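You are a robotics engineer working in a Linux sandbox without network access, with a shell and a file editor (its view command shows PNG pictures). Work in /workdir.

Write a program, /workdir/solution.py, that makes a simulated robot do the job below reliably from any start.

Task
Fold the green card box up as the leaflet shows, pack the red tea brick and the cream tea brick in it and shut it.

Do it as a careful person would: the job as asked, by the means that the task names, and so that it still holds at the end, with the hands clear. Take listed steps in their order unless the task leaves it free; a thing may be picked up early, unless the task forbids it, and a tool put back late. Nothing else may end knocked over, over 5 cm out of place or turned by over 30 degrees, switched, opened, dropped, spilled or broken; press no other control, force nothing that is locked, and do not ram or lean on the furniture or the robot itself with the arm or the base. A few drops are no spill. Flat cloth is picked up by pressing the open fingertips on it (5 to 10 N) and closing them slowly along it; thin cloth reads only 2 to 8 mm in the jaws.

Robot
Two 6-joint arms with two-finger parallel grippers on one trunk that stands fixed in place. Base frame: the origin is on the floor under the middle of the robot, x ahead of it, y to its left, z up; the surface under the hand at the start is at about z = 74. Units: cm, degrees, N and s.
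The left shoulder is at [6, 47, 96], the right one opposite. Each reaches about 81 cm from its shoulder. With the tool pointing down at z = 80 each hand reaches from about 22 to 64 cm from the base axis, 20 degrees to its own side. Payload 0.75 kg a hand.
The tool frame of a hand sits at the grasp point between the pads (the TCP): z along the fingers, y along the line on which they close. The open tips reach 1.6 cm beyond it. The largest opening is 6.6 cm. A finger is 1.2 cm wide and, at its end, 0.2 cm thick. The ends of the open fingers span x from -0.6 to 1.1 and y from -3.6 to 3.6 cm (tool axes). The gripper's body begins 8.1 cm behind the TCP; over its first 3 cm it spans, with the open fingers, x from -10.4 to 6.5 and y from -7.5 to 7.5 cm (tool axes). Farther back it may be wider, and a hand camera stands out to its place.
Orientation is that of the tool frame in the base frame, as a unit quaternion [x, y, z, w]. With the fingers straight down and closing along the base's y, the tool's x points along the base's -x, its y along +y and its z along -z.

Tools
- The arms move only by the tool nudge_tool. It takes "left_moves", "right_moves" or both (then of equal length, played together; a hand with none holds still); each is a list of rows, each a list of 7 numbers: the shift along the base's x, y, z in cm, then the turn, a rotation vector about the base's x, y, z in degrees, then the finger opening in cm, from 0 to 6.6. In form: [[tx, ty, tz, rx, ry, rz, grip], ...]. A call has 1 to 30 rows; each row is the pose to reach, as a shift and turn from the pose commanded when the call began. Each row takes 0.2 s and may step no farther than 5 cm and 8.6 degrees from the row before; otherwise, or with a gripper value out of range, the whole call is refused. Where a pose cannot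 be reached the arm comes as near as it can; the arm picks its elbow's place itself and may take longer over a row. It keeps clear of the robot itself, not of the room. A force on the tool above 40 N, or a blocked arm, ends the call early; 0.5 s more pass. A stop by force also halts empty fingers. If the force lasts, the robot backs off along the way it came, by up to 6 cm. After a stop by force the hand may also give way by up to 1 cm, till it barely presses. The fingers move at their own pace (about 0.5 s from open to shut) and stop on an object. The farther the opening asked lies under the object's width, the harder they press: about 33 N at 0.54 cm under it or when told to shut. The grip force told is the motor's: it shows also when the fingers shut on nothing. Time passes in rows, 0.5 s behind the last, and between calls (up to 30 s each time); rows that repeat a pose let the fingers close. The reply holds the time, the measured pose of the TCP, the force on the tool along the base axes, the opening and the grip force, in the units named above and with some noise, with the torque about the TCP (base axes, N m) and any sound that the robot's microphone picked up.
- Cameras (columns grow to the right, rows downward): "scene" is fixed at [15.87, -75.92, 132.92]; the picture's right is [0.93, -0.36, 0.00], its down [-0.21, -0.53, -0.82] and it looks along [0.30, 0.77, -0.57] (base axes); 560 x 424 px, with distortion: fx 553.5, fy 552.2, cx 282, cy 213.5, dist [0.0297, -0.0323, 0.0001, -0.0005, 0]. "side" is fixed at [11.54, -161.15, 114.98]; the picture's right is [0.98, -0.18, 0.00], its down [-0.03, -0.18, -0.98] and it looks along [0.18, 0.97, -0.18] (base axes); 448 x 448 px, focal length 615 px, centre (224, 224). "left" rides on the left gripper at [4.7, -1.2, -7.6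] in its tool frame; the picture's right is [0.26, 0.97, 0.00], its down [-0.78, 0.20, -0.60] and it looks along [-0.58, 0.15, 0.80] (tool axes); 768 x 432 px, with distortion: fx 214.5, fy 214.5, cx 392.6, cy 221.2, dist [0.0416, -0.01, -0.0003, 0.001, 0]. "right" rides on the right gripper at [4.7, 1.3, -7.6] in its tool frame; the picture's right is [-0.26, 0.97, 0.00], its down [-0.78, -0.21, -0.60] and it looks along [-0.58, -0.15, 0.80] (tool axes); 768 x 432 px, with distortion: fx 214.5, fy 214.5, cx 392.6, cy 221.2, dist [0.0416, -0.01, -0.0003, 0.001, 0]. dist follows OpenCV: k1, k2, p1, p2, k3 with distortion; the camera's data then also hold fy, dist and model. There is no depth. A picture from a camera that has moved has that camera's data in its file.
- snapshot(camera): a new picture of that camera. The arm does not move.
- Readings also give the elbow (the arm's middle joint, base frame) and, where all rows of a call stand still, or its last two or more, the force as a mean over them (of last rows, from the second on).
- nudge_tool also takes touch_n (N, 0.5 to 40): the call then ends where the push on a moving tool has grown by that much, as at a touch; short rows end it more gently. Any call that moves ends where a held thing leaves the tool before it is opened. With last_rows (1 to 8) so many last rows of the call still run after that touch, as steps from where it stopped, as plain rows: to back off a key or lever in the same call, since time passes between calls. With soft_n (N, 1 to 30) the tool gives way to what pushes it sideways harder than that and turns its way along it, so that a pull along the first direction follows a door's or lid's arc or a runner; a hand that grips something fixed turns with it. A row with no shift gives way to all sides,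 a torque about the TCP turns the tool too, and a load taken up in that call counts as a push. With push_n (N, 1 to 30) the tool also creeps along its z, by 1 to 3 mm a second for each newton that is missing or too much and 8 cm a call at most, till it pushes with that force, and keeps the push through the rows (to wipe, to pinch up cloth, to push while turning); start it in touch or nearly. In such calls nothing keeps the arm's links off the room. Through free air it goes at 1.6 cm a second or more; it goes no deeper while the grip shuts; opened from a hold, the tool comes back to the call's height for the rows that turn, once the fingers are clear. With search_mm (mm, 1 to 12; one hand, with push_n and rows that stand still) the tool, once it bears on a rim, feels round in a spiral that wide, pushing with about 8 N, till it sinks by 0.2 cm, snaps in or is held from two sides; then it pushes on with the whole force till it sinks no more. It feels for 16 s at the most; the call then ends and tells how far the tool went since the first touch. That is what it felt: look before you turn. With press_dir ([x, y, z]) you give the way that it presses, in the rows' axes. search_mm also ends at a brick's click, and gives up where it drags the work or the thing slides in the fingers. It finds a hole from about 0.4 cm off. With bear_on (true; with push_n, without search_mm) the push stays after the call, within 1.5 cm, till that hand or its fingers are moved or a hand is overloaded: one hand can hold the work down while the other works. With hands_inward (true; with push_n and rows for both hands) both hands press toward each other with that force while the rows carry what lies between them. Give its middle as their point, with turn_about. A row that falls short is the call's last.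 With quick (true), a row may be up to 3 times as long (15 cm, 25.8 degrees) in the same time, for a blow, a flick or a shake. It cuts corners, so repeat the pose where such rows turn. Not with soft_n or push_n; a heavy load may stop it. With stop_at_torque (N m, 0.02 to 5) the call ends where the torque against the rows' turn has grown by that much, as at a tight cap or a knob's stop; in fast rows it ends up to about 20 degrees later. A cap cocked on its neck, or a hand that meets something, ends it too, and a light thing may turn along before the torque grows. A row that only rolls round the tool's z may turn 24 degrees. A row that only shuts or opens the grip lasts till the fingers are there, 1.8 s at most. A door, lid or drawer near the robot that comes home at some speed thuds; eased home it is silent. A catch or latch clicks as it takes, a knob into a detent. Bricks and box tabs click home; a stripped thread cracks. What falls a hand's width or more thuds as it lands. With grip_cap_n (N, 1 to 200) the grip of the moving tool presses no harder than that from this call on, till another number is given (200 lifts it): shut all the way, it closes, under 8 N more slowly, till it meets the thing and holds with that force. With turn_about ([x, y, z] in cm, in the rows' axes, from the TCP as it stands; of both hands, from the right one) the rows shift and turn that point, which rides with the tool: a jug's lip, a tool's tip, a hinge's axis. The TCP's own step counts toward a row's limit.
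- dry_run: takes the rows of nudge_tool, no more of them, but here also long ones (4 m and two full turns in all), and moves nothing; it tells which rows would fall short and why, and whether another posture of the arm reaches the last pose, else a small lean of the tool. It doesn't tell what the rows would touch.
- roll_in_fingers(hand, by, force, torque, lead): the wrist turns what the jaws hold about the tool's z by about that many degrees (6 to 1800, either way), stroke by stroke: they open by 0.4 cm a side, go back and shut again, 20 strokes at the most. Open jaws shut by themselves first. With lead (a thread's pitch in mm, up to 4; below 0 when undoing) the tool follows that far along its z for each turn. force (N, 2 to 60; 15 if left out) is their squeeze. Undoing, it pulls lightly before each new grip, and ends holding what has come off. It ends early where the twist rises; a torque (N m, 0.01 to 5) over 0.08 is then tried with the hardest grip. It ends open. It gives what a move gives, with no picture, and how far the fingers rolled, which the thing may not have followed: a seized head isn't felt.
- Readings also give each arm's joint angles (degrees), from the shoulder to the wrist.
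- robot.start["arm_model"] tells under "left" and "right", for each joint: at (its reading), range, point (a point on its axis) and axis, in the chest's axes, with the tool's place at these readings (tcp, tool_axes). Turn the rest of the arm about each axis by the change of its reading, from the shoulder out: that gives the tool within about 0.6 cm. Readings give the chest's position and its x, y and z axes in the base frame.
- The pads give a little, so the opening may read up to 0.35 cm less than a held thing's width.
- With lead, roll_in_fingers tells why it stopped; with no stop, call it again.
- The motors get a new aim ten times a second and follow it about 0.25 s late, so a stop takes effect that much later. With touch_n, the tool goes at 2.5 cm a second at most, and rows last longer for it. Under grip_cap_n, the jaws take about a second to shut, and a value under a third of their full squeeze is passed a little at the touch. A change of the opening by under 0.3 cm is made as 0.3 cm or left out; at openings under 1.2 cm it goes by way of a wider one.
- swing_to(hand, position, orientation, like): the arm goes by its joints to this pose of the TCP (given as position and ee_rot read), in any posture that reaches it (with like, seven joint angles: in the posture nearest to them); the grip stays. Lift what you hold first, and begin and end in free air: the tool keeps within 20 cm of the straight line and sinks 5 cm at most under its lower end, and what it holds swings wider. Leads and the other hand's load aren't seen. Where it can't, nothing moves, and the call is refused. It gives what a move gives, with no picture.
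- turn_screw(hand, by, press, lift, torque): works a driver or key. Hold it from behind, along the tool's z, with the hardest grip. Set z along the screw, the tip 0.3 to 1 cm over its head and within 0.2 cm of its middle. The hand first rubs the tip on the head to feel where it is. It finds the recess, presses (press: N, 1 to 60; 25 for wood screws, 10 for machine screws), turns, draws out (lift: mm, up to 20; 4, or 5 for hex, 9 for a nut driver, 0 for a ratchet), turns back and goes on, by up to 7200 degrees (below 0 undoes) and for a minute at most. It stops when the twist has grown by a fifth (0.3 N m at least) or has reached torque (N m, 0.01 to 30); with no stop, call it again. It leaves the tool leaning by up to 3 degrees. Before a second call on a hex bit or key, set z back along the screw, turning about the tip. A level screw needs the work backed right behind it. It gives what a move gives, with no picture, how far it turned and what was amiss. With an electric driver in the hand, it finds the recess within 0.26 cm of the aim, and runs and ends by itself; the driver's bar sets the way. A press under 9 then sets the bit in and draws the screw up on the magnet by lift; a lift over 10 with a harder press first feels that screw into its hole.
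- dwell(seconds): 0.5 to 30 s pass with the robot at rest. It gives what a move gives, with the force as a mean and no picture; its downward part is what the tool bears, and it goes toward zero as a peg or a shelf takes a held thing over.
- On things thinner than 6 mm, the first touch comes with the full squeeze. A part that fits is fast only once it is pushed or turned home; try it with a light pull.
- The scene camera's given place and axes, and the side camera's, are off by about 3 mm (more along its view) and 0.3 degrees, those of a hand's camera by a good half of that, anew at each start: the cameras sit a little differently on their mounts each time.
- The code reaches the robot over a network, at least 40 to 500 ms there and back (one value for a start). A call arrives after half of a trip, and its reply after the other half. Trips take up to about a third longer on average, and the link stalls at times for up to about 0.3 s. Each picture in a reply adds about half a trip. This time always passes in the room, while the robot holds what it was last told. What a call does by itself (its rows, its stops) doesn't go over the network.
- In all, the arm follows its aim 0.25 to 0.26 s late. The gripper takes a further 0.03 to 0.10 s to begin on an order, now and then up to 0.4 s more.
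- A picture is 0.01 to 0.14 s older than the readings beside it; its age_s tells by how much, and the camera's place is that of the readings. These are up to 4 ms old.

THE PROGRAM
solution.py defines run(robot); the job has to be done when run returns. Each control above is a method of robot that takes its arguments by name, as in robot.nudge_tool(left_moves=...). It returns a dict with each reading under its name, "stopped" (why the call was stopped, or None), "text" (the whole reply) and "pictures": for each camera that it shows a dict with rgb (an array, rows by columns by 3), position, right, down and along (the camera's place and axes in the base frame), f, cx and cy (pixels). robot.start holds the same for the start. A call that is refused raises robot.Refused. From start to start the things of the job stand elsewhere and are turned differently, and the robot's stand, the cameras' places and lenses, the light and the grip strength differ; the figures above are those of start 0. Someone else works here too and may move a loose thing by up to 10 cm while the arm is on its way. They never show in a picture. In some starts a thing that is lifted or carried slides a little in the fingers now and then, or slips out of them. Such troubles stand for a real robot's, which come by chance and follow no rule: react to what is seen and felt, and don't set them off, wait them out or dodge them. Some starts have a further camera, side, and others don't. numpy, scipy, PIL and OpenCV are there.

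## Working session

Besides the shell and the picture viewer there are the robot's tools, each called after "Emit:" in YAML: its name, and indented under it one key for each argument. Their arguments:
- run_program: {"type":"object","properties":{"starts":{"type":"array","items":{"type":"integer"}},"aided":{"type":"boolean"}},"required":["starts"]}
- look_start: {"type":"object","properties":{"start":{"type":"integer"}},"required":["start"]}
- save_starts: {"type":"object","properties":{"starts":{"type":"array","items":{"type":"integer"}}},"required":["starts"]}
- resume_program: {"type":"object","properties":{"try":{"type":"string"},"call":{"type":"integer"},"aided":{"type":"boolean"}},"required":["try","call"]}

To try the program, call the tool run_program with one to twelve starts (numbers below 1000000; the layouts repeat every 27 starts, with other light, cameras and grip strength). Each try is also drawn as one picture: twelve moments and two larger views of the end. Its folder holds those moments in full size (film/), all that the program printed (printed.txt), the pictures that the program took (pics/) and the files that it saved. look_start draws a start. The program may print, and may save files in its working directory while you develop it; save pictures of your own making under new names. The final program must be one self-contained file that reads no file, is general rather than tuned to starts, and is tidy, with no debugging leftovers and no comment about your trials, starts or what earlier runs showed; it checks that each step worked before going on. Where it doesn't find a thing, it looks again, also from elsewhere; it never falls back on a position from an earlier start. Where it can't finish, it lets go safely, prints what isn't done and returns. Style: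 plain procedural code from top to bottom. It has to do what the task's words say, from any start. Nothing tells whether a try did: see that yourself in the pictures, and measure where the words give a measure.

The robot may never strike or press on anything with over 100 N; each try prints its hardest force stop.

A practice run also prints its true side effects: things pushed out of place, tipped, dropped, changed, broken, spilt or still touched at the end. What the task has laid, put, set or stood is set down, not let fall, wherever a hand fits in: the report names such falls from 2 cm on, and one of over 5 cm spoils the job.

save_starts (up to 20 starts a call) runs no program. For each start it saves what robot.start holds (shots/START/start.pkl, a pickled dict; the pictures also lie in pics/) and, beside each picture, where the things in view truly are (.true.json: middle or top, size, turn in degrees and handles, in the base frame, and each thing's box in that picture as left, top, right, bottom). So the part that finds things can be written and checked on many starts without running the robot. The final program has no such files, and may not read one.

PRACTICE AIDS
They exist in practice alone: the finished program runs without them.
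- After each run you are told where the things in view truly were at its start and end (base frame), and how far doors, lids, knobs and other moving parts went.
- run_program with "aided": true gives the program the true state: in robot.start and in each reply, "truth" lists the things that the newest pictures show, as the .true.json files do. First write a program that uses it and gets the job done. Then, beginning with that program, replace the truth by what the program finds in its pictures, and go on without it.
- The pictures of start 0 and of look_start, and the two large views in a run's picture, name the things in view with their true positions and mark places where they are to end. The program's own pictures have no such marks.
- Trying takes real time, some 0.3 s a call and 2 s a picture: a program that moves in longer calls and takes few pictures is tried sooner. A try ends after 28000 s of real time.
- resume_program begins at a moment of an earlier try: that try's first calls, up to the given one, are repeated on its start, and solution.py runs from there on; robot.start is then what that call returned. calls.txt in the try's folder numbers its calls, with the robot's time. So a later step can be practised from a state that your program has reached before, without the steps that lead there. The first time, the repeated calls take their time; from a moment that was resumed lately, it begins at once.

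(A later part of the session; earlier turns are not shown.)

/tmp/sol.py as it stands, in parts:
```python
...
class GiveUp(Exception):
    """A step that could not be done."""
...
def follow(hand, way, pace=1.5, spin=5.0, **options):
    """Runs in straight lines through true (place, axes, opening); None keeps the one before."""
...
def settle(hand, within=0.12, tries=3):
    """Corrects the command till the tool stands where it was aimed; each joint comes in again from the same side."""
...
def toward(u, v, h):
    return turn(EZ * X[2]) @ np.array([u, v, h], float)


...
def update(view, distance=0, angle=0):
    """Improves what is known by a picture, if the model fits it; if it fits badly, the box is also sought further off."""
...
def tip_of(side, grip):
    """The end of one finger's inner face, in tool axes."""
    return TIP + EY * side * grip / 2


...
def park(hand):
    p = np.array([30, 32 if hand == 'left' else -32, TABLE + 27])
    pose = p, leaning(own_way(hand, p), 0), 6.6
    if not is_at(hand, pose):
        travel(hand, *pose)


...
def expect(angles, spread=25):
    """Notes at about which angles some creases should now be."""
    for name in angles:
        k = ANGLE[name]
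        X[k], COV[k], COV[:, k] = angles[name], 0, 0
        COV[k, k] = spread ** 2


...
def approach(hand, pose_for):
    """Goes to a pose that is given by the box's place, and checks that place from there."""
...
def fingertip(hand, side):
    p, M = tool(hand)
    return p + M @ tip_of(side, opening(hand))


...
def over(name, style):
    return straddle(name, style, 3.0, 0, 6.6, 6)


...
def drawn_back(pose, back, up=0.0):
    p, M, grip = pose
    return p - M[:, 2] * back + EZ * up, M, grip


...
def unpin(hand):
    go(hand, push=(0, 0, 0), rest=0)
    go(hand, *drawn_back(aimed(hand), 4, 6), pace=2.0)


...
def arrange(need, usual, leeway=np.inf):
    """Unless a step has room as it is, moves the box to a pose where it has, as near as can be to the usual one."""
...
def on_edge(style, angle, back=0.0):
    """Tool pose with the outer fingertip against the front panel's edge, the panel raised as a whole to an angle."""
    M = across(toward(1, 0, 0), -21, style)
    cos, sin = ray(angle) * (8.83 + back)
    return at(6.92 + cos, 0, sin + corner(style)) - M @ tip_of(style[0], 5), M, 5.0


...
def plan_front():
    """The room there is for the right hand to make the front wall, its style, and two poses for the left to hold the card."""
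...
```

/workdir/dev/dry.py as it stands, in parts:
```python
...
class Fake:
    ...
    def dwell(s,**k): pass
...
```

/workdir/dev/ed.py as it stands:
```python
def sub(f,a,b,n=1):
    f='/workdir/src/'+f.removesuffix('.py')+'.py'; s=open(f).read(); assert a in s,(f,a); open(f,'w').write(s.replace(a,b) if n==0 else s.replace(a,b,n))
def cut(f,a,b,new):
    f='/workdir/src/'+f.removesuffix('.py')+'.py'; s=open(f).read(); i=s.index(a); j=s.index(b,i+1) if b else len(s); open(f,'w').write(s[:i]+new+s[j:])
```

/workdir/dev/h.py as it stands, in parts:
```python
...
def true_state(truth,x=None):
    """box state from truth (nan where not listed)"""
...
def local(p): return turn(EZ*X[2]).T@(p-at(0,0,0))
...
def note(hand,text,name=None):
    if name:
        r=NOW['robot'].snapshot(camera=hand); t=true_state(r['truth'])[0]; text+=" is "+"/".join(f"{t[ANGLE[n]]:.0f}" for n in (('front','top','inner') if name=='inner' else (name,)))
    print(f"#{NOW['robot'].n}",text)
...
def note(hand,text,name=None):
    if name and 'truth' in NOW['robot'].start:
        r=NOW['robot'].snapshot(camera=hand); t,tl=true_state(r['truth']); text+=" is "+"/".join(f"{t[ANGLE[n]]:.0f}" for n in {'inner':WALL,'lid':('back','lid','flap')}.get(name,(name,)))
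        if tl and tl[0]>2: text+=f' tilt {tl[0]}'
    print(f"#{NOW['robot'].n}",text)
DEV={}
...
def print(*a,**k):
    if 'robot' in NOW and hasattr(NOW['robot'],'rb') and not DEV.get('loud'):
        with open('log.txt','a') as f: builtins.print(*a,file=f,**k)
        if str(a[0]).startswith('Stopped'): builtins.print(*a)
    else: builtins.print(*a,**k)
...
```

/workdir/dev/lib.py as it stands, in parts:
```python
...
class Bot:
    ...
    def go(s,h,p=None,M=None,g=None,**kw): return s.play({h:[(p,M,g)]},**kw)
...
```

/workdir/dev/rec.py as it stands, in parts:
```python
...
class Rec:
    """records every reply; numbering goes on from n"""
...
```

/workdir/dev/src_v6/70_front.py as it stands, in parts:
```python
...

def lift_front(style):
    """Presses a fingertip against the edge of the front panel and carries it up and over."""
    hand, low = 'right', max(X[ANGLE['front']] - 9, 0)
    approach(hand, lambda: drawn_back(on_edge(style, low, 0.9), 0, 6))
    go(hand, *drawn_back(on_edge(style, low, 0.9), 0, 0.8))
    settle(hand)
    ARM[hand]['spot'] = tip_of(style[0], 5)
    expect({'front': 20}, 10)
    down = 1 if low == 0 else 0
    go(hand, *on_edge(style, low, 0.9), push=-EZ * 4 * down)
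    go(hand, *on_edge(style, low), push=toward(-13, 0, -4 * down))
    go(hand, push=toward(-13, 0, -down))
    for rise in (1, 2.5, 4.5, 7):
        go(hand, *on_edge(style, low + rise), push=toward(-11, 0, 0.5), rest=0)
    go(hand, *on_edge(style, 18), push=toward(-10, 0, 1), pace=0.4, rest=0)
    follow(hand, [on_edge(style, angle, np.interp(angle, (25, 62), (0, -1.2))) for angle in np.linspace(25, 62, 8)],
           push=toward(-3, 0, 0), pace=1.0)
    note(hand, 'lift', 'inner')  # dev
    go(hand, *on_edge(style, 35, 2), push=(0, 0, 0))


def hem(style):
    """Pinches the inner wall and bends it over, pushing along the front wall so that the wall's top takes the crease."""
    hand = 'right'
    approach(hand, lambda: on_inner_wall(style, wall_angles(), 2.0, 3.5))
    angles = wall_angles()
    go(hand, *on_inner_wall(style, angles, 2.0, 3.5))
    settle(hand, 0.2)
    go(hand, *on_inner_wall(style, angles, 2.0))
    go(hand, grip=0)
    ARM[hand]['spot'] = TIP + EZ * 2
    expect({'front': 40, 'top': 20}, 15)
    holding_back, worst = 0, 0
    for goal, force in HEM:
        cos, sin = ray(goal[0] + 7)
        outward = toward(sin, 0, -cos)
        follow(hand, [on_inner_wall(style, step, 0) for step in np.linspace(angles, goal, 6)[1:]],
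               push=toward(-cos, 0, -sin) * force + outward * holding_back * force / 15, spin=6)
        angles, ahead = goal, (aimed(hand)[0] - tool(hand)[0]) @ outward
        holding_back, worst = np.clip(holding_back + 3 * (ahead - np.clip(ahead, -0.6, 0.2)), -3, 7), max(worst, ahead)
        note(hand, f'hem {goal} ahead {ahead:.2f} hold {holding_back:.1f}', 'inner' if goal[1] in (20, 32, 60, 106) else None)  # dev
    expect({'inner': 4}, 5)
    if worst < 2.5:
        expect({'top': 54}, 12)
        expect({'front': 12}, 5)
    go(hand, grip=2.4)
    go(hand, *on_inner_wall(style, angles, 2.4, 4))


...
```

```bash
cd /workdir; cat src/45_room.py src/50_moves.py; cat src/90_run.py; cat dev/wrap.py
```

```text
# ---------------------------------------------------------------- keeping clear

PLATE = np.array([17.0, 83.0])  # how far ahead and how high the robot's own stand reaches
BODY = np.array([[(-1.5, -4.0, -8.1), (3.0, 4.0, -4.5)], [(-3.0, -7.5, -11.0), (3.0, 7.5, -8.1)],
                 [(-3.0, -4.0, -23.0), (3.0, 4.0, -11.0)], [(-10.4, -2.5, -14.5), (-3.0, 2.5, -8.6)],
                 [(3.0, -2.8, -12.0), (6.5, 2.8, -7.4)]])
BODY_POINTS = np.array([point for low, high in BODY for point in block(*np.linspace(low, high, 3).T)])
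SHUT_FINGERS = np.array([[(-0.5, -1.0, -1.0), (1.4, 1.0, 0.5)], [(-1.0, -1.8, -3.0), (2.1, 1.8, -1.0)],
                         [(-1.4, -2.5, -8.1), (3.0, 2.5, -3.0)]])
TIP = np.array([0.35, 0.0, 1.74])  # the fingers' ends in tool axes, when shut
BRICK = np.array([9.0, 4.4, 1.7])


def other(hand):
    return HANDS[1 - HANDS.index(hand)]


def tip_of(side, grip):
    """The end of one finger's inner face, in tool axes."""
    return TIP + EY * side * grip / 2


def tips(way):
    return np.array([p + M @ tip_of(side, grip) for p, M, grip in way for side in (1, -1)])


def gap_to_hand(pose, points, fingers=True):
    """How far the nearest of some points is from a gripper's body, or from that and its fingers."""
    boxes = np.vstack([BODY, SHUT_FINGERS + np.outer((-1, 1), EY) * pose[2] / 2]) if fingers else BODY
    local = ((points - pose[0]) @ pose[1])[:, None]
    return np.linalg.norm(local - np.clip(local, boxes[:, 0], boxes[:, 1]), axis=2).min(initial=99)


def gap_to_brick(brick, points):
    """How far the nearest of some points is from a brick on the table."""
    local = np.abs((points - [*brick[:2], TABLE]) @ turn(EZ * brick[2]))
    return np.linalg.norm(np.maximum(local - BRICK * [0.5, 0.5, 1], 0), axis=1).min()


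def gap_to_things(points, but=None):
    """How far the nearest of some points is from the leaflet and the bricks."""
    return min([gap_to_leaflet(points).min()] + [gap_to_brick(BRICKS[colour], points) for colour in BRICKS if colour != but])


def raised_card(angles=()):
    """Points along the edges of the card that stand up from the table, with some creases at other angles."""
    points = outline_points(state_with(angles))[::3]
    return points[points[:, 2] > TABLE + 1]


def forearm(hand, pose):
    return np.linspace(*chain(hand, joints(hand, *pose[:2]))[3][2:4], 7)


def gap_between(hand, pose, other_pose):
    """How far apart the two arms are."""
    poses = {hand: pose, other(hand): other_pose}
    bodies = [np.vstack([poses[name][0] + BODY_POINTS @ poses[name][1].T, tips([poses[name]])]) for name in HANDS]
    links = [forearm(name, poses[name]) for name in HANDS]
    return min(np.linalg.norm(links[0][:, None] - links[1], axis=2).min() - 7,
               *(min(gap_to_hand(poses[name], bodies[1 - k], False), gap_to_hand(poses[name], links[1 - k], False) - 3.5)
                 for k, name in enumerate(HANDS)))


def gaps_to_fixtures(way):
    """What a way has to spare toward the robot's stand, the table and the leaflet."""
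    points = np.vstack([p + BODY_POINTS @ M.T for p, M, _ in way])
    return [np.linalg.norm(np.maximum(points[:, ::2] - PLATE, 0), axis=1).min() - 2.2, points[:, 2].min() - TABLE - 0.8,
            gap_to_leaflet(np.vstack([points, tips(way)])).min() - 1.5]


def room(hand, way, other_way=()):
    """What a way of (place, axes, opening) has to spare, in cm or in pairs of degrees; below 0 it will not do."""
    spare = [margin(hand, way) / 2, *gaps_to_fixtures(way)]
    if min(spare) > 0:
        spare += [gap_between(hand, pose, other_pose) - 2.5 for pose in way for other_pose in other_way]
    return min(spare)


def gaps(hand, pose, card):
    """What a pose in free air has to spare toward each kind of thing."""
    return np.array([*gaps_to_fixtures([pose]), gap_between(hand, pose, aimed(other(hand))) - 2.5,
                     gap_to_hand(pose, card) - 1.5, tips([pose])[:, 2].min() - TABLE - 3])
# ---------------------------------------------------------------- getting about and looking

EYE, SIGHT = np.array([4.7, 0.0, -7.6]), np.array([-0.34, 0.0, 0.94])  # a hand's camera and its clearest view
DETOURS = ((0, 0), (4, 0), (9, 2), (15, 5), (6, 12), (14, 22))  # up, and back toward the shoulder


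def own_way(hand, p):
    """The azimuth from a hand's shoulder to a place."""
    d = p - ARM[hand]['shoulder']
    return np.arctan2(d[1], d[0]) / RAD


def travel(hand, p, M, grip):
    """Goes through free air by the joints, with a detour where the straight way is tighter than its ends."""
    card, start, goal, best = raised_card(), aimed(hand), (p, M, grip), (-np.inf, None)
    enough = np.minimum(np.minimum(gaps(hand, start, card), gaps(hand, goal, card)), 1.5) - 0.3
    for detours in sorted(itertools.product(DETOURS, DETOURS), key=np.sum):
        stops = [joints(hand, p + EZ * up - heading(own_way(hand, p)) * back, M)
                 for (p, M, _), (up, back) in zip((start, start, goal, goal), ((0, 0), *detours, (0, 0)))]
        stops[0], stops[1:3] = ARM[hand]['aim'] + X[OFFSET[hand]], np.clip(stops[1:3], JOINT_LOW, JOINT_HIGH)
        path = [q for a, b in zip(stops, stops[1:])
                for q in np.linspace(a, b, 1 + int(np.ceil((np.abs(b - a) / [3, 3, 4, 7, 7, 8]).max())))[1:]] or stops[-1:]
        grips = np.linspace(start[2], grip, len(path) + 1)[1:]
        spare = np.inf
        for q, width in zip(path, grips):
            spare = min(spare, (gaps(hand, (*chain(hand, q)[:2], width), card) - enough).min())
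            if spare < best[0]:
                break
        else:
            best = spare, list(zip(path, grips))
        if best[0] >= 0:
            break
    if best[0] < 0: print(f'tight travel {hand} {best[0]:.1f}')  # dev
    ARM[hand]['trim'] = np.zeros(6)
    run_joints(hand, best[1], push=(0, 0, 0))
    recall_command(hand)


def park(hand):
    p = np.array([30, 32 if hand == 'left' else -32, TABLE + 27])
    pose = p, leaning(own_way(hand, p), 0), 6.6
    if not is_at(hand, pose):
        travel(hand, *pose)


def let_go(hand):
    """Stops pushing, opens the fingers a little and draws them back into free air."""
    p, M, grip = aimed(hand)
    if gaps(hand, (p, M, grip), raised_card())[4:].min() < 0:
        go(hand, grip=min(opening(hand) + 1.2, 6.6), push=(0, 0, 0), grip_cap_n=200)
        shift(hand, EZ * 2 - M[:, 2] * 5)


def viewpoints(hand, target, distance=22):
    """Poses from which a hand's camera sees a place, each from another side."""
    card = raised_card()
    for skew, roll, usual in ((0, 0, 0), (-25, 80, 20), (25, -80, 20), (0, 150, 20), (0, -150, 20)):
        for tilt, far in sorted(itertools.product(range(-20, 46, 5), (0, 4, 9)), key=lambda way: abs(way[0] - usual) + 3 * way[1]):
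            M = leaning(own_way(hand, target) + skew, tilt, roll)
            pose = target - M @ (EYE + SIGHT * (distance + far)), M, 6.6
            if margin(hand, [pose]) > 3 and gaps(hand, pose, card).min() > 1:
                yield pose
                break


def expect(angles, spread=25):
    """Notes at about which angles some creases should now be."""
    for name in angles:
        k = ANGLE[name]
        X[k], COV[k], COV[:, k] = angles[name], 0, 0
        COV[k, k] = spread ** 2


def unknown():
    return [name for name in ANGLE if COV[ANGLE[name], ANGLE[name]] > 6 ** 2]


def springy():
    """The creases that are bent and free to move."""
    return {name for name in ANGLE if X[ANGLE[name]] > 3} - NOW['locked']


def look(hand, here=True):
    """Finds the box and the creases in doubt with a hand's camera: from where it is, then from other sides."""
    doubt(slice(0, 3), (0.4, 0.4, 1.2))
    doubt(OFFSET[hand], 0.1)
    doubt([ANGLE[name] for name in springy()], 1.5)
    middles = [on_panel(name, np.mean(PANELS[name][3], 0))[0] for name in unknown()]
    doubted, seen = set(), False
    for pose in itertools.chain([None] * here, viewpoints(hand, np.mean(middles or [at(0, 0, 0)], 0))):
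        if pose:
            travel(hand, *pose)
        found = update(take(hand), *((14, 45) if pose else (4, 9)))
        report(hand, found)  # dev
        if found:
            unmet = {name for name in springy() - doubted for part in NOW['unmet'] if hangs_on(part, name)}
            expect({name: X[ANGLE[name]] for name in unmet}, 15)
            doubted, seen = doubted | unmet, True
            if not unknown():
                return
    if not seen:
        expect({name: X[ANGLE[name]] for name in springy()}, 10)
        find_box(overview())
        report(hand, True)  # dev


def is_at(hand, pose):
    p, M, _ = aimed(hand)
    return np.linalg.norm(p - pose[0]) < 1.5 and np.linalg.norm(turn_of(M @ pose[1].T)) < 5


def approach(hand, pose_for):
    """Goes to a pose that is given by the box's place, and checks that place from there."""
    if not is_at(hand, pose_for()):
        travel(hand, *pose_for())
        before = X[:3].copy()
        look(hand)
        if apart(X[:3], before) > 3:
            raise Jam('the box has been moved')
    if not is_at(hand, pose_for()):
        travel(hand, *pose_for())


def till(done, step, tries, what):
    """Repeats a step till it has worked; after a move that ended early, and half way, the hands let go and look anew."""
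    for attempt in range(tries):
        if done():
            return
        try:
            if attempt == tries // 2 + 1:
                look_anew()
            if not done():
                step()
        except Jam as jam:
            print('JAM', NOW['robot'].n, what, jam)  # dev
            look_anew()
    if not done():
        raise GiveUp(what)


def look_anew():
    back_off()
    look('left', False)
    find_bricks()


def back_off():
    for move in (let_go, park):
        for hand in HANDS:
            with contextlib.suppress(Jam):
                move(hand)


def overview():
    """Pictures of the whole table, from both hands and from the fixed camera."""
    views = []
    park('right')
    for hand, side in zip(HANDS, (-1, 1)):
        for azimuth in (62 * side, 40 * side):
            travel(hand, ARM[hand]['shoulder'] + heading(azimuth) * 36 + EZ * 6, leaning(azimuth, 10), 6.6)
            views.append(take(hand))
        park(hand)
    return [take('scene')] + views


def survey():
    """Finds the card, the table's edge, the leaflet and the bricks, and learns how far off the arms' readings are."""
    views = overview()
    for view in views[1:]:
        sight_fingertips(view)
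    X[:3] = USUAL
    find_box(views)
    for view in views:
        doubt(slice(0, 3), 0.3)
        update(view)
    for hand in HANDS[::-1]:
        map_table(views)
        find_leaflet(views)
        for pose in itertools.islice(viewpoints(hand, at(-4, 0, 0)), 3):
            travel(hand, *pose)
            found = update(take(hand), 14, 45)
            report(hand, found)  # dev
        park(hand)
    for colour in ('red', 'cream'):
        seek_brick(colour, views)
# ---------------------------------------------------------------- the job

def fold_lid_edges():
    """Folds the wings and the flap in while the lid still lies on the table; the flap is to stay springy."""
    for name in sorted(('wing+', 'wing-'), key=lambda name: -plan_strip(name)[0]):
        fold_strip(name, 163, 92)
    fold_strip('flap', 100, 46)


def run(robot):
    begin(robot)
    steps = [('find the things', survey), ('make room', clear_ground), ('fold the sides up', fold_sides),
             ('fold the ears in', fold_ears), ('make the front wall', fold_front),
             ('fold the wings and the flap', fold_lid_edges),
             ('raise the back wall', lambda: till(lambda: X[ANGLE['back']] > 38, raise_back, 4, 'the back wall is not up')),
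             ('pack the red brick', lambda: pack_brick('red')), ('pack the cream brick', lambda: pack_brick('cream')),
             ('shut the lid', lambda: till(is_shut, shut, 4, 'the lid does not stay shut'))]
    steps = dev_steps(steps)  # dev
    try:
        while steps:
            mark(steps[0][0])  # dev
            steps[0][1]()
            del steps[0]
    except (GiveUp, Jam, robot.Refused) as trouble:
        print(f'Stopped: {trouble}. Not done: {", ".join(name for name, _ in steps)}.')
    back_off()
import sys; sys.path.insert(0,'/workdir/dev')
import h
def run(robot): h.run(h.Rec(robot))
```

```bash
cd /workdir; cat > dev/exp_lift.py <<'EOF'
import sys; sys.path.insert(0,'/workdir/dev')
import h
from h import *
def walls(hand):
    r=NOW['robot'].snapshot(camera=hand); t=true_state(r['truth'])[0]; return np.array([t[ANGLE[n]] for n in WALL]).round(1)
def creep(style,top,secs,F=12):
    hand='right'
    approach(hand, lambda: drawn_back(on_edge(style, 0, 0.9), 0, 6))
    go(hand, *drawn_back(on_edge(style, 0, 0.9), 0, 0.8)); settle(hand)
    ARM[hand]['spot'] = tip_of(style[0], 5)
    go(hand, *on_edge(style, 0, 0.9), push=-EZ * 4)
    go(hand, *on_edge(style, 0), push=toward(-13, 0, -4))
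    go(hand, push=toward(-13, 0, -1))
    follow(hand,[on_edge(style,a) for a in np.linspace(1,top,6)],push=toward(-F,0,0.5))
    txt=f'creep {top} {secs} F{F}: {walls(hand)} tip {local(fingertip(hand,style[0]))}'
    for _ in range(secs//5):
        NOW['robot'].dwell(seconds=5); txt+=f' {walls(hand)}'
    go(hand,*on_edge(style,2,1.5),push=(0,0,0)); txt+=f' -> {walls(hand)}'
    go(hand,*drawn_back(on_edge(style, 0, 0.9), 0, 6)); txt+=f' -> {walls(hand)}'
    builtins.print(txt)
def A():
    arrange(lambda: plan_front()[0], USUAL, 2)
    _, style, far, near = plan_front()
    park('right'); pin('left', near, 18)
    for top,secs in ((7,15),(9,15),(11,15),(13,10)): creep(style,top,secs)
    unpin('left'); raise GiveUp('end')
EOF
cat > solution.py <<'EOF'
import sys; sys.path.insert(0,'/workdir/dev')
import h, exp_lift
def run(robot):
    h.DEV.update(resume=('86_74',259),then=exp_lift.A)
    try: h.run(h.Rec(robot))
    except h.GiveUp: pass
EOF
grep -n "^25[6-9]\|^26[0-2]" runs/086_start74/calls.txt | cut -c1-100
```

```text
256:256 578.2 s nudge_tool
257:257 580.1 s nudge_tool
258:258 581.7 s nudge_tool
259:259 582.0 s snapshot
260:260 590.0 s nudge_tool
261:261 592.8 s nudge_tool
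262:262 593.2 s snapshot
```

Emit:
resume_program:
  try: "086_start74"
  call: 259
  aided: true

```text
start 74: the program ran to its end; ended at 737 s after 76 calls; force stops 0; side effects: none; picture: runs/087_start74/film.png
truly, at the start (base frame, cm): green card box middle [40.9, 8.6, 74.1], turned 14.0 degrees; tea brick middle [40.4, -22.4, 74.8], turned -54.0 degrees; green card box inside top [40.9, 8.8, 74.3], turned 14.0 degrees; tea brick middle [54.5, -25.3, 74.8], turned -113.0 degrees; green card box left side middle [31.5, 6.4, 74.1], turned to 0.0 degrees (shut 90.0, open 0.0); green card box left front ear middle [33.7, -2.5, 74.1], turned to -0.0 degrees (shut 90.0, open 0.0); green card box left back ear middle [29.4, 15.0, 74.1], turned to 0.0 degrees (shut 90.0, open 0.0); green card box front wall middle [43.1, -0.1, 74.1], turned to -0.0 degrees (shut 90.0, open 0.0); green card box back wall middle [38.8, 17.4, 74.1], turned to -0.0 degrees (shut 90.0, open 0.0); green card box wall top middle [43.6, -2.4, 74.1], turned to -0.0 degrees (shut 90.0, open 0.0); green card box inner wall middle [44.2, -4.7, 74.1], turned to 0.0 degrees (shut 90.0, open 0.0); green card box right side middle [50.4, 10.9, 74.1], turned to 0.0 degrees (shut 90.0, open 0.0); green card box left lid wing middle [28.3, 23.8, 74.1], turned to 0.0 degrees (shut 90.0, open 0.0); green card box right front ear middle [52.5, 2.1, 74.1], turned to -0.0 degrees (shut 90.0, open 0.0); green card box right back ear middle [48.3, 19.6, 74.1], turned to 0.0 degrees (shut 90.0, open 0.0); green card box lid middle [36.8, 25.6, 74.1], turned to 0.0 degrees (shut 90.0, open 0.0)
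truly, at the end (base frame, cm): green card box middle [39.7, 5.1, 74.2], turned 35.0 degrees; tea brick middle [40.4, -22.4, 74.8], turned -54.0 degrees; green card box inside top [39.6, 5.2, 74.3], turned 35.0 degrees; tea brick middle [54.5, -25.3, 74.8], turned -113.0 degrees; green card box inner wall middle [47.4, -5.9, 76.2], turned to 1.2 degrees (shut 90.0, open 0.0); green card box wall top middle [46.1, -4.1, 75.4], turned to 1.1 degrees (shut 90.0, open 0.0); green card box right back ear middle [40.4, 13.8, 76.5], turned to 87.5 degrees (shut 90.0, open 0.0); green card box front wall middle [44.8, -2.2, 74.7], turned to 16.4 degrees (shut 90.0, open 0.0); green card box right side middle [46.2, 9.6, 76.2], turned to 82.0 degrees (shut 90.0, open 0.0); green card box left front ear middle [39.1, -3.5, 76.5], turned to 87.0 degrees (shut 90.0, open 0.0); green card box right front ear middle [48.0, 2.6, 76.5], turned to 85.3 degrees (shut 90.0, open 0.0); green card box back wall middle [34.5, 12.4, 74.2], turned to 0.0 degrees (shut 90.0, open 0.0); green card box left back ear middle [31.2, 7.3, 76.5], turned to 87.6 degrees (shut 90.0, open 0.0); green card box left side middle [33.2, 0.5, 76.2], turned to 82.2 degrees (shut 90.0, open 0.0); green card box lid middle [29.7, 19.3, 74.2], turned to -0.0 degrees (shut 90.0, open 0.0); green card box right lid wing middle [36.6, 24.6, 74.2], turned to 0.1 degrees (shut 90.0, open 0.0)
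truly, parts that move: green card box left side turns from 90 (shut) to 0 (open) degrees: 0 at the start, 0 to 139 on the way, 82.2 at the end; green card box left front ear turns from 90 (shut) to 0 (open) degrees: -0 at the start, -9.9 to 146 on the way, 87 at the end; green card box left back ear turns from 90 (shut) to 0 (open) degrees: 0 at the start, -9.9 to 147.1 on the way, 87.6 at the end; green card box front wall turns from 90 (shut) to 0 (open) degrees: -0 at the start, -2.2 to 34.2 on the way, 16.4 at the end; green card box back wall turns from 90 (shut) to 0 (open) degrees: -0 at the start, -0.2 to 0.2 on the way, 0 at the end; green card box wall top turns from 90 (shut) to 0 (open) degrees: -0 at the start, -0.2 to 12.4 on the way, 1.1 at the end; green card box inner wall turns from 90 (shut) to 0 (open) degrees: 0 at the start, 0 to 11 on the way, 1.2 at the end; green card box right side turns from 90 (shut) to 0 (open) degrees: 0 at the start, 0 to 139.8 on the way, 82 at the end
creep 7 15 F12: [3.  2.9 2.4] tip [15.69 -0.18  0.97] [3.4 4.1 3.6] [3.7 5.1 4.5] [4.  5.9 5.3] -> [0.7 1.  1.1] -> [0.7 1.  1.1]
creep 9 15 F12: [5.5 5.5 4.8] tip [15.35 -0.1   1.36] [5.9 6.8 6. ] [6.9 7.7 6.9] [7.9 8.6 7.7] -> [0.8 1.2 1.2] -> [0.8 1.2 1.2]
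creep 11 15 F12: [9.1 9.5 8.4] tip [14.92  0.17  2.07] [11.7 11.2  9.9] [13.8 12.2 10.8] [22.2 12.4 11. ] -> [8.3 1.1 1.2] -> [8.3 1.1 1.2]
creep 13 10 F12: [31.3  8.9  7.6] tip [12.02 -0.24  2.35] [32.8  8.9  7.6] [34.2  8.9  7.6] -> [16.4  1.2  1.2] -> [16.4  1.1  1.2]
```

```bash
cd /workdir; cp -r src dev/src_v7; python3 - <<'EOF'
import sys; sys.path.insert(0,'dev')
from ed import *
cut('70_front','def lift_front(style):','def hem(style):','''def lift_edge(style, low, goal):
    """Presses a fingertip against the edge of the front panel and raises it slowly from one angle to another."""
    hand, down = 'right', int(low == 0)
    go(hand, *on_edge(style, low, 0.9), push=-EZ * 4 * down)
    go(hand, *on_edge(style, low), push=toward(-13, 0, -4 * down))
    go(hand, push=toward(-13, 0, -down))
    follow(hand, [on_edge(style, angle) for angle in np.arange(low + 1, goal + 0.5, 1.0)], push=toward(-12, 0, 0.5))


def lift_front(style):
    """Carries the front panel up and over. A flat one is first held up a little, till the fingertip fits under it."""
    hand, low = 'right', max(X[ANGLE['front']] - 9, 0)
    approach(hand, lambda: drawn_back(on_edge(style, low, 0.9), 0, 6))
    go(hand, *drawn_back(on_edge(style, low, 0.9), 0, 0.8))
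    settle(hand)
    ARM[hand]['spot'] = tip_of(style[0], 5)
    expect({'front': 20}, 10)
    if low == 0:
        lift_edge(style, 0, 7)
        NOW['robot'].dwell(seconds=15)
        note(hand, 'held', 'inner')  # dev
        go(hand, *on_edge(style, 2, 1.5), push=(0, 0, 0))
    lift_edge(style, low, 18)
    follow(hand, [on_edge(style, angle, np.interp(angle, (25, 62), (0, -1.2))) for angle in np.linspace(25, 62, 8)],
           push=toward(-3, 0, 0), pace=1.0)
    note(hand, 'lift', 'inner')  # dev
    go(hand, *on_edge(style, 35, 2), push=(0, 0, 0))


''')
EOF
sed -n '/def lift_edge/,/def hem/p' src/70_front.py | tail -8
cat > solution.py <<'EOF'
import sys; sys.path.insert(0,'/workdir/dev')
import h
def run(robot):
    h.DEV.update(resume=('86_74',259),first='front',last='front')
    h.run(h.Rec(robot))
EOF
cut -c1-200 runs/086_start61/log.txt | grep -v "prise\|bend\| ear " | head -90
```

```text
    lift_edge(style, low, 18)
    follow(hand, [on_edge(style, angle, np.interp(angle, (25, 62), (0, -1.2))) for angle in np.linspace(25, 62, 8)],
           push=toward(-3, 0, 0), pace=1.0)
    note(hand, 'lift', 'inner')  # dev
    go(hand, *on_edge(style, 35, 2), push=(0, 0, 0))


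def hem(style):
== mark find the things call 0
#14 r 139/204 d(-0.4,0.1,-0.6) at(32.0,14.7,-34)
#16 r 183/234 d(-0.7,0.3,-0.5)
#19 r 126/151
#22 l 214/275 d(0.3,-0.1,-0.3) at(32.8,14.5,-34)
#24 l 193/257
#27 l 238/271
#30 brick red 0.93 [ 57.7 -13.  188. ] d(0.1,-0.7,0)
#32 brick cream 0.93 [ 55.9  -1.3 201. ] d(0.3,-0.7,-1)
== mark make room call 32
carry cream [55.9  -1.25 21.  ] -> [ 62.   -20.    25.76] right (-1, 32, -8) 0.5
#34 brick cream 0.86 [ 56.   -1.3 201. ] d(0.4,-0.7,-1)
grasp 4.44
brought back
JAM 44 the cream brick is in the way something lies where the brick is to go
#47 l 191/214
#50 brick red 0.81 [ 59.3 -16.7 183. ] d(0.1,-0.8,0)
#52 brick cream 0.89 [ 56.1  -1.3 201. ] d(0.3,-0.7,0)
carry cream [56.15 -1.25 21.  ] -> [ 62.   -24.    22.35] right (-1, 32, -8) 0.5
#54 brick cream 0.86 [ 56.2  -1.4 200. ] d(0.4,-0.8,-1)
grasp 4.38
#67 brick cream 0.70 [ 62.2 -24.3 202. ] d(0.2,-1.0,0)
== mark fold the sides up call 67
#70 l 127/158
#90 l 123/161 s+=7
#104 l 108/138 unmet front at(32.2,13.7,-33) s+=24
#118 l 97/107 at(31.8,12.8,-34) s+=49
#120 l 123/132
#122 l 99/114
#133 l 84/103 s+=81
#135 l 110/130
slide [ 31.66  12.28 -34.37] -> [ 40.  13. -50.] left side+ (1, 0)
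#137 l 71/105
#144 l 92/115 at(40.0,13.0,-50)
#146 l 161/193
#167 l 172/204 s-=10
#180 l 134/167 at(41.5,13.9,-50) s-=27
#194 l 132/147 at(42.5,14.5,-50) s-=39
#205 l 132/146 s-=63
#207 l 160/172
#209 l 135/145
#219 l 122/139 s-=83
#221 l 151/169
== mark fold the ears in call 221
slide [ 42.97  14.53 -49.66] -> [ 40.  13. -50.] left side- (-1, 0)
#223 l 176/198
#230 l 183/203 at(40.2,12.8,-50)
#233 r 90/98 d(0.2,-0.4,-0.9)
#237 l 267/293 d(0.2,-0.2,-0.5)
#250 l 101/133 fe+=85[81]
#253 r 97/112 d(0.2,-0.4,-0.9)
#257 l 101/113
#271 l 129/155 be+=88
#274 r 139/161
#278 l 232/295
#293 l 136/172 be-=88[91]
#297 l 50/59
#301 r 107/113 d(0.0,-0.3,-0.9)
#313 r 201/256 fe-=85
== mark make the front wall call 313
slide [ 40.3   12.78 -49.25] -> [ 40.   5. -55.] left side- (-1, 0)
#317 l 193/227
#324 l 206/233 at(40.1,4.8,-55) be-=88
#327 l 75/82
#331 r 108/117
#345 lift is -0/0/0
#349 r 135/153
#354 r 107/117
#368 lift is 1/-0/-0
#372 r 130/148
#377 r 108/116
#388 lift is 0/-0/0
#392 r 131/145
#397 r 109/118
#411 lift is 0/0/0
#415 r 129/144
#420 r 107/117
#434 lift is 0/-0/-0
#438 r 122/139
#443 r 108/117
#457 lift is 0/0/0
#461 r 132/147 at(40.4,5.5,-55)
#465 l 180/227
#468 brick red 0.00 [ 45.3 -30.7  -3. ] d(-8.1,14.6,51)
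#470 brick red 0.00 [ 45.3 -30.7  -3. ] d(-8.1,14.6,51)
#473 brick red 0.00 [ 45.3 -30.7  -3. ] d(-8.1,14.6,51)
#487 brick red 0.00 [ 23.2 -45.5  -3. ] d(-30.2,-0.2,51)
#489 brick red 0.00 [ 15.2 -42.   -3. ] d(-38.2,3.3,51)
JAM 490 the top of the front wall is not creased out of reach
#493 l 184/235
```

View /workdir/runs/086_start61/film.png

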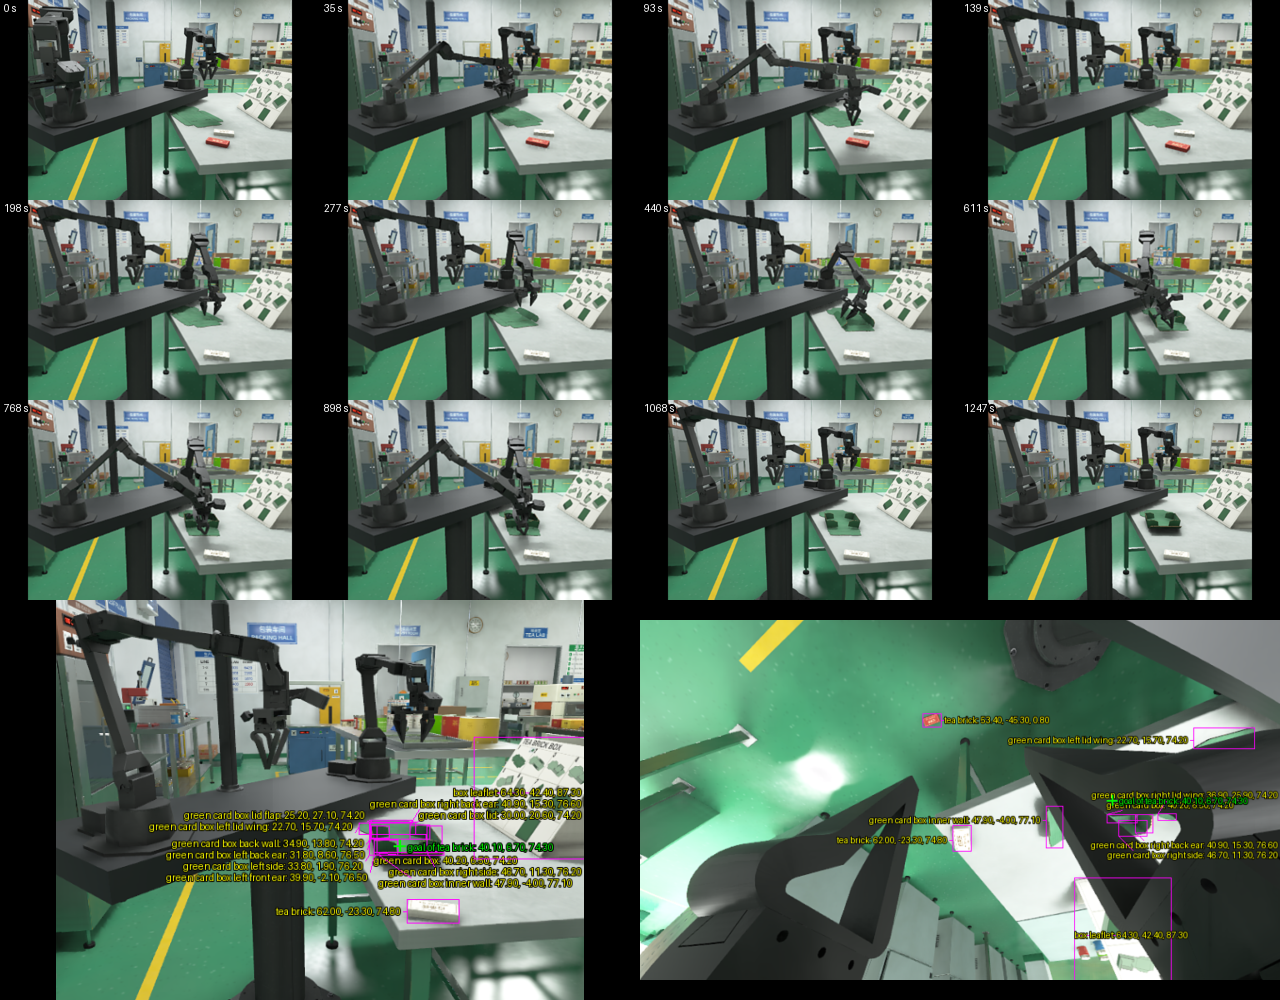

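```bash
cd /workdir; cat src/75_bricks.py
```

```text
# ---------------------------------------------------------------- the tea bricks

BEDS = {'red': -2.9, 'cream': 2.2}  # where the bricks' middles go along u
OVER_WALL = 5.8  # how high a brick is lifted to go in


def spot_brick(hand, colour, middle):
    """Seeks a brick near some place with a hand's camera, from where that is."""
    view = take(hand)
    score, *place = find_brick(view, colour, find_brick(view, colour, middle, 13, 0.25)[1:3], 1, 0.1)
    report_brick(colour, score, place)  # dev
    if score > 0.48:
        BRICKS[colour] = np.array(place)
    return score > 0.48


def seek_brick(colour, views=()):
    """Picks what looks like a brick in pictures of the whole table, and makes sure of it from close by."""
    BRICKS.pop(colour, None)
    for attempt in range(2):
        guesses = [find_brick(view, colour, (50, 0), 40, 0.25) for view in (views if views and not attempt else overview())]
        for _, x, y, _ in sorted(guesses, key=lambda guess: -guess[0]):
            place = np.array([x, y, TABLE])
            hand = min(HANDS, key=lambda hand: np.linalg.norm(place - ARM[hand]['shoulder']))
            park(other(hand))
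            for pose in itertools.islice(viewpoints(hand, place, 20), 1 + attempt):
                travel(hand, *pose)
                if spot_brick(hand, colour, place):
                    return
    raise GiveUp(f'the {colour} brick is not to be seen')


def on_brick(brick, style, grip, lift=0.0):
    """Tool pose with the fingers on the long sides of a brick (x, y, angle) that is some way above the table."""
    flip, tilt, lean = style
    M = across(heading(brick[2] - 90), lean, (flip, tilt))
    height = 0.4 + corner((flip, tilt)) + abs(np.sin(lean * RAD)) * max(grip, BRICK[1]) / 2
    return np.array([*brick[:2], TABLE + height + lift]) - M @ TIP, M, grip


def brick_outline(brick):
    return np.array(block(np.linspace(-4.5, 4.5, 5), (-2.2, 0, 2.2), [0])) @ turn(EZ * brick[2]).T + [*brick[:2], TABLE]


def carry_path(brick, goal):
    """Places for a brick on its way to a goal, round the lid if that stands up in between."""
    card, f = raised_card(), np.linspace(0, 1, 11)[:, None]
    high = card[card[:, 2] > TABLE + 5.5]
    vias = np.vstack([(brick + goal)[:2] / 2, np.array(block(range(24, 66, 3), range(-30, 45, 3), [0]))[:, :2]])
    legs = np.stack([np.linspace(brick[:2], vias, 6), np.linspace(vias, goal[:2], 6)]).reshape(12, -1, 2)
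    clear = (np.linalg.norm(legs[:, :, None] - high[::3, :2], axis=3) - np.minimum(high[::3, 2] - TABLE, 12)).min(2, initial=9)
    clear = np.minimum(clear, gap_to_leaflet(np.c_[legs.reshape(-1, 2), np.full(12 * len(vias), TABLE + 12)]).reshape(12, -1) - 9)
    lengths = np.linalg.norm(vias - brick[:2], axis=1), np.linalg.norm(vias - goal[:2], axis=1)
    k = np.argmin(sum(lengths) + 30 * np.maximum(min(clear[0, 0], clear[-1, 0], 0) - clear.min(0), 0))
    stops = [0, (lengths[0][k] + 1e-6) / (lengths[0][k] + lengths[1][k] + 2e-6), 1]
    return np.hstack([np.interp(f, stops, [brick[0], vias[k, 0], goal[0]]), np.interp(f, stops, [brick[1], vias[k, 1], goal[1]])])


def carry_way(path, angles, style, lift, grip=0.0):
    """Tool poses from where a brick lies to over its goal: low at first, and at a lift for the last 17 cm."""
    heights = np.interp(np.linalg.norm(path - path[-1], axis=1), (18, 23), (lift, min(lift, 2.2)))
    return [on_brick([*path[0], angles[0]], style, grip)] + [
        on_brick([*place, angle], (*style[:2], lean), grip, height)
        for place, angle, lean, height in zip(path, np.linspace(*angles, len(path)), np.linspace(style[2], 0, len(path)), heights)]


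def plan_carry(hand, brick, goal, lift):
    """The room there is for carrying a brick to a goal, the brick's pose as it is to be taken, and the style."""
    best, path, card = (-np.inf, None, None), carry_path(brick, goal), raised_card()
    card = card[card[:, 2] > TABLE + 5.5]
    for tilt, lean in sorted(itertools.product((0, 10, -10, 18, -18, 25, -25, 32, -32, 38, -38), (0, 8, -8, 14, -14)),
                             key=lambda way: abs(way[0]) + 2.5 * abs(way[1])):
        cost = 0.0007 * tilt ** 2 + 0.03 * abs(lean)
        for flip, half_turn in itertools.product((1, -1), (0, 180)):
            start, style = np.array([*brick[:2], goal[2] + wrap(brick[2] + half_turn - goal[2])]), (flip, tilt, lean)
            most = min(1.5, *(margin(hand, [pose]) / 2 for pose in (on_brick(start, style, 6.6), on_brick(goal, (flip, tilt, 0), 0))))
            if most - cost > best[0]:
                way = carry_way(path, (start[2], goal[2]), style, lift, 5) + [on_brick(goal, (flip, tilt, 0), 5)]
                most = min(most, room(hand, way[::3]), *(gap_to_hand(pose, card) - 0.5 for pose in way))
                best = max(best, (most - cost, start, style), key=lambda plan: plan[0])
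    return best


def best_carry(brick, goal, lift):
    return max([(*plan_carry(hand, brick, goal, lift), hand) for hand in HANDS], key=lambda plan: plan[0])


def take_brick(colour, hand, brick, style):
    """Makes sure of a brick's place from above and takes it by its long sides. Gives that place."""
    park(other(hand))
    travel(hand, *on_brick(brick, style, 6.6, 6))
    if not spot_brick(hand, colour, brick):
        find_again(colour)
    change = BRICKS[colour] - brick
    change[2] = wrap(2 * change[2]) / 2
    if apart(change, 0) > 2.5:
        raise Jam('the brick has been moved')
    brick = brick + change
    if not is_at(hand, on_brick(brick, style, 6.6, 6)):
        travel(hand, *on_brick(brick, style, 6.6, 6))
    go(hand, *on_brick(brick, style, 6.6, 2.5))
    settle(hand, 0.25)
    if not comes_down(hand, on_brick(brick, style, 6.6), 0.8):
        raise Jam('a finger has landed on something')
    go(hand, grip=0, grip_cap_n=20)
    print(f'grasp {opening(hand)}')  # dev
    if not 3.8 < opening(hand) < 4.9:
        raise Jam('the brick is not in the jaws')
    return brick


def comes_down(hand, pose, within, **options):
    go(hand, *pose, pace=0.8, **options)
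    return tool(hand)[0][2] < pose[0][2] + within


def carry(colour, goal, lift, under):
    """Sets a brick down at a goal, on something of some thickness; where it meets something, it is brought back."""
    _, brick, style, hand = best_carry(BRICKS[colour], goal, lift)
    print(f'carry {colour} {brick} -> {goal} {hand} {style} {_:.1f}')  # dev
    brick = take_brick(colour, hand, brick, style)
    way, upright = carry_way(carry_path(brick, goal), (brick[2], goal[2]), style, lift), (*style[:2], 0)
    follow(hand, way[1:], carrying=True)
    settle(hand, 0.15)
    if opening(hand) < 3.8:
        raise Jam('the brick has slipped out')
    free = (comes_down(hand, on_brick(goal, upright, 0, lift / 2), 0.7, carrying=True)
            and comes_down(hand, on_brick(goal, upright, 0, under), 1.2, push=-EZ * 2, carrying=True))
    if free:
        style = upright
    else:
        print('brought back')  # dev
        follow(hand, way[::-1], push=(0, 0, 0), carrying=True)
        goal = brick
    go(hand, grip=BRICK[1] + 0.6, grip_cap_n=200, push=(0, 0, 0))
    BRICKS[colour] = goal
    go(hand, *on_brick(goal, style, BRICK[1] + 0.6, 7), pace=1.0)
    go(hand, grip=6.6)
    if not free:
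        raise Jam('something lies where the brick is to go')
    if not spot_brick(hand, colour, goal):
        find_again(colour)


def can_lie(brick, colour, card):
    """Whether a brick can lie at a place: well on the table, and clear of some card and of all other things."""
    points = brick_outline(brick)
    return (on_table(points).min() > 1 and gap_to_things(points, colour) > 2 and gap_to_brick(brick, card) > 2
            and np.linalg.norm(NOW['floor'] - brick[:2], axis=1).min() > 5)


def draw_near(colour, takers):
    """Draws a brick along the table to where one of some hands can take it, if there is such a place."""
    brick, card = BRICKS[colour], outline_points(X)[::4]
    spot = np.array([*brick[:2], TABLE + BRICK[2]])

    def gap(step):
        return min(gap_to_brick(brick + step, card), gap_to_things(brick_outline(brick + step), colour))

    for step in sorted(np.array(block(range(-12, 13, 2), range(-20, 21, 2), [0])), key=np.linalg.norm)[2:]:
        if (can_lie(brick + step, colour, card) and min(gap(step * f) for f in (0.25, 0.5, 0.75)) > min(gap(0) - 0.1, 1)
                and any(plan_carry(hand, brick + step, brick + step, 1.5)[0] > 0.8 for hand in takers)):
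            spare, way, hand = best_pressing(spot, spot + step * 1.1)
            if spare > 0:
                print(f'drag {colour} {step} {hand}')  # dev
                drag(hand, way)
                BRICKS[colour] = brick + step
                find_again(colour)
                return True
    return False


def find_again(colour):
    """Looks at the place where a brick should be, and all over the table if it is not there."""
    place = np.array([*BRICKS[colour][:2], TABLE])
    hand = min(HANDS, key=lambda hand: np.linalg.norm(place - ARM[hand]['shoulder']))
    park(other(hand))
    for pose in itertools.islice(viewpoints(hand, place, 20), 3):
        travel(hand, *pose)
        if spot_brick(hand, colour, place):
            return
    seek_brick(colour)


def find_bricks():
    for colour in list(BRICKS):
        find_again(colour)


def working_ground():
    """Points of the card, with its sides up, on its way to the usual pose, and of a finger in front of it there."""
    states = [np.r_[pose, state_with({'side+': 85, 'side-': 85})[3:]] for pose in np.linspace(X[:3], USUAL, 7)[1:]]
    return np.vstack([outline_points(state)[::6] for state in states] + [with_box_at(USUAL, at, 18, 0, 0)])


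def move_aside(colour):
    """Sets a brick down out of the way of the folding, or draws it to where the right hand can do that."""
    brick, card = BRICKS[colour], np.vstack([working_ground(), outline_points(X)[::6]])
    takers = [hand for hand in HANDS if plan_carry(hand, brick, brick, 1.5)[0] > 0.1]
    for x, y, _ in sorted(block(range(28, 64, 2), range(-38, 40, 2), [0]), key=lambda place: np.hypot(*(place - brick)[:2])):
        for hand in takers:
            goal = np.array([x, y, own_way(hand, np.array([x, y, 0]))])
            if (np.hypot(*(goal - ARM[hand]['shoulder'])[:2]) < 63 and gap_to_brick(goal, card) > 3
                    and can_lie(goal, colour, card) and plan_carry(hand, brick, goal, 2.4)[0] > 0.1):
                return carry(colour, goal, 2.4, 0)
    if 'right' in takers or not draw_near(colour, ['right']):
        NOW['left lying'].add(colour)


def clear_ground():
    """Takes the bricks out of the way of the folding."""
    NOW['left lying'] = set()
    for colour in sorted(BRICKS, key=lambda colour: BRICKS[colour][1]):
        till(lambda: colour in NOW['left lying'] or gap_to_brick(BRICKS[colour], working_ground()) > 1.5,
             lambda: move_aside(colour), 5, f'the {colour} brick is in the way')


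def bed(colour):
    return np.array([*at(BEDS[colour], 0, 0)[:2], X[2] + 90])


def is_packed(colour):
    """Whether a brick lies in the box, and leaves room for the wings, the flap and the brick still to come."""
    u, v, _ = ((brick_outline(BRICKS[colour]) - at(0, 0, 0)) @ turn(EZ * X[2])).T
    return -6.6 < u.min() and u.max() < (0.3 if 'cream' in BRICKS.keys() - {colour} else 5.3) and np.abs(v).max() < 6.8


def put_in(colour):
    if best_carry(BRICKS[colour], BRICKS[colour], 1.5)[0] < 0.3 and draw_near(colour, HANDS):
        return
    arrange(lambda: best_carry(BRICKS[colour], bed(colour), OVER_WALL)[0], (44, 5, -58))
    hand = best_carry(BRICKS[colour], bed(colour), OVER_WALL)[3]
    park(other(hand))
    look(hand, False)
    if best_carry(BRICKS[colour], bed(colour), OVER_WALL)[0] > -0.2:
        carry(colour, bed(colour), OVER_WALL, CARD)
        look(hand, False)


def pack_brick(colour):
    find_again(colour)
    till(lambda: is_packed(colour), lambda: put_in(colour), 7, f'the {colour} brick is not in the box')
    del BRICKS[colour]
```

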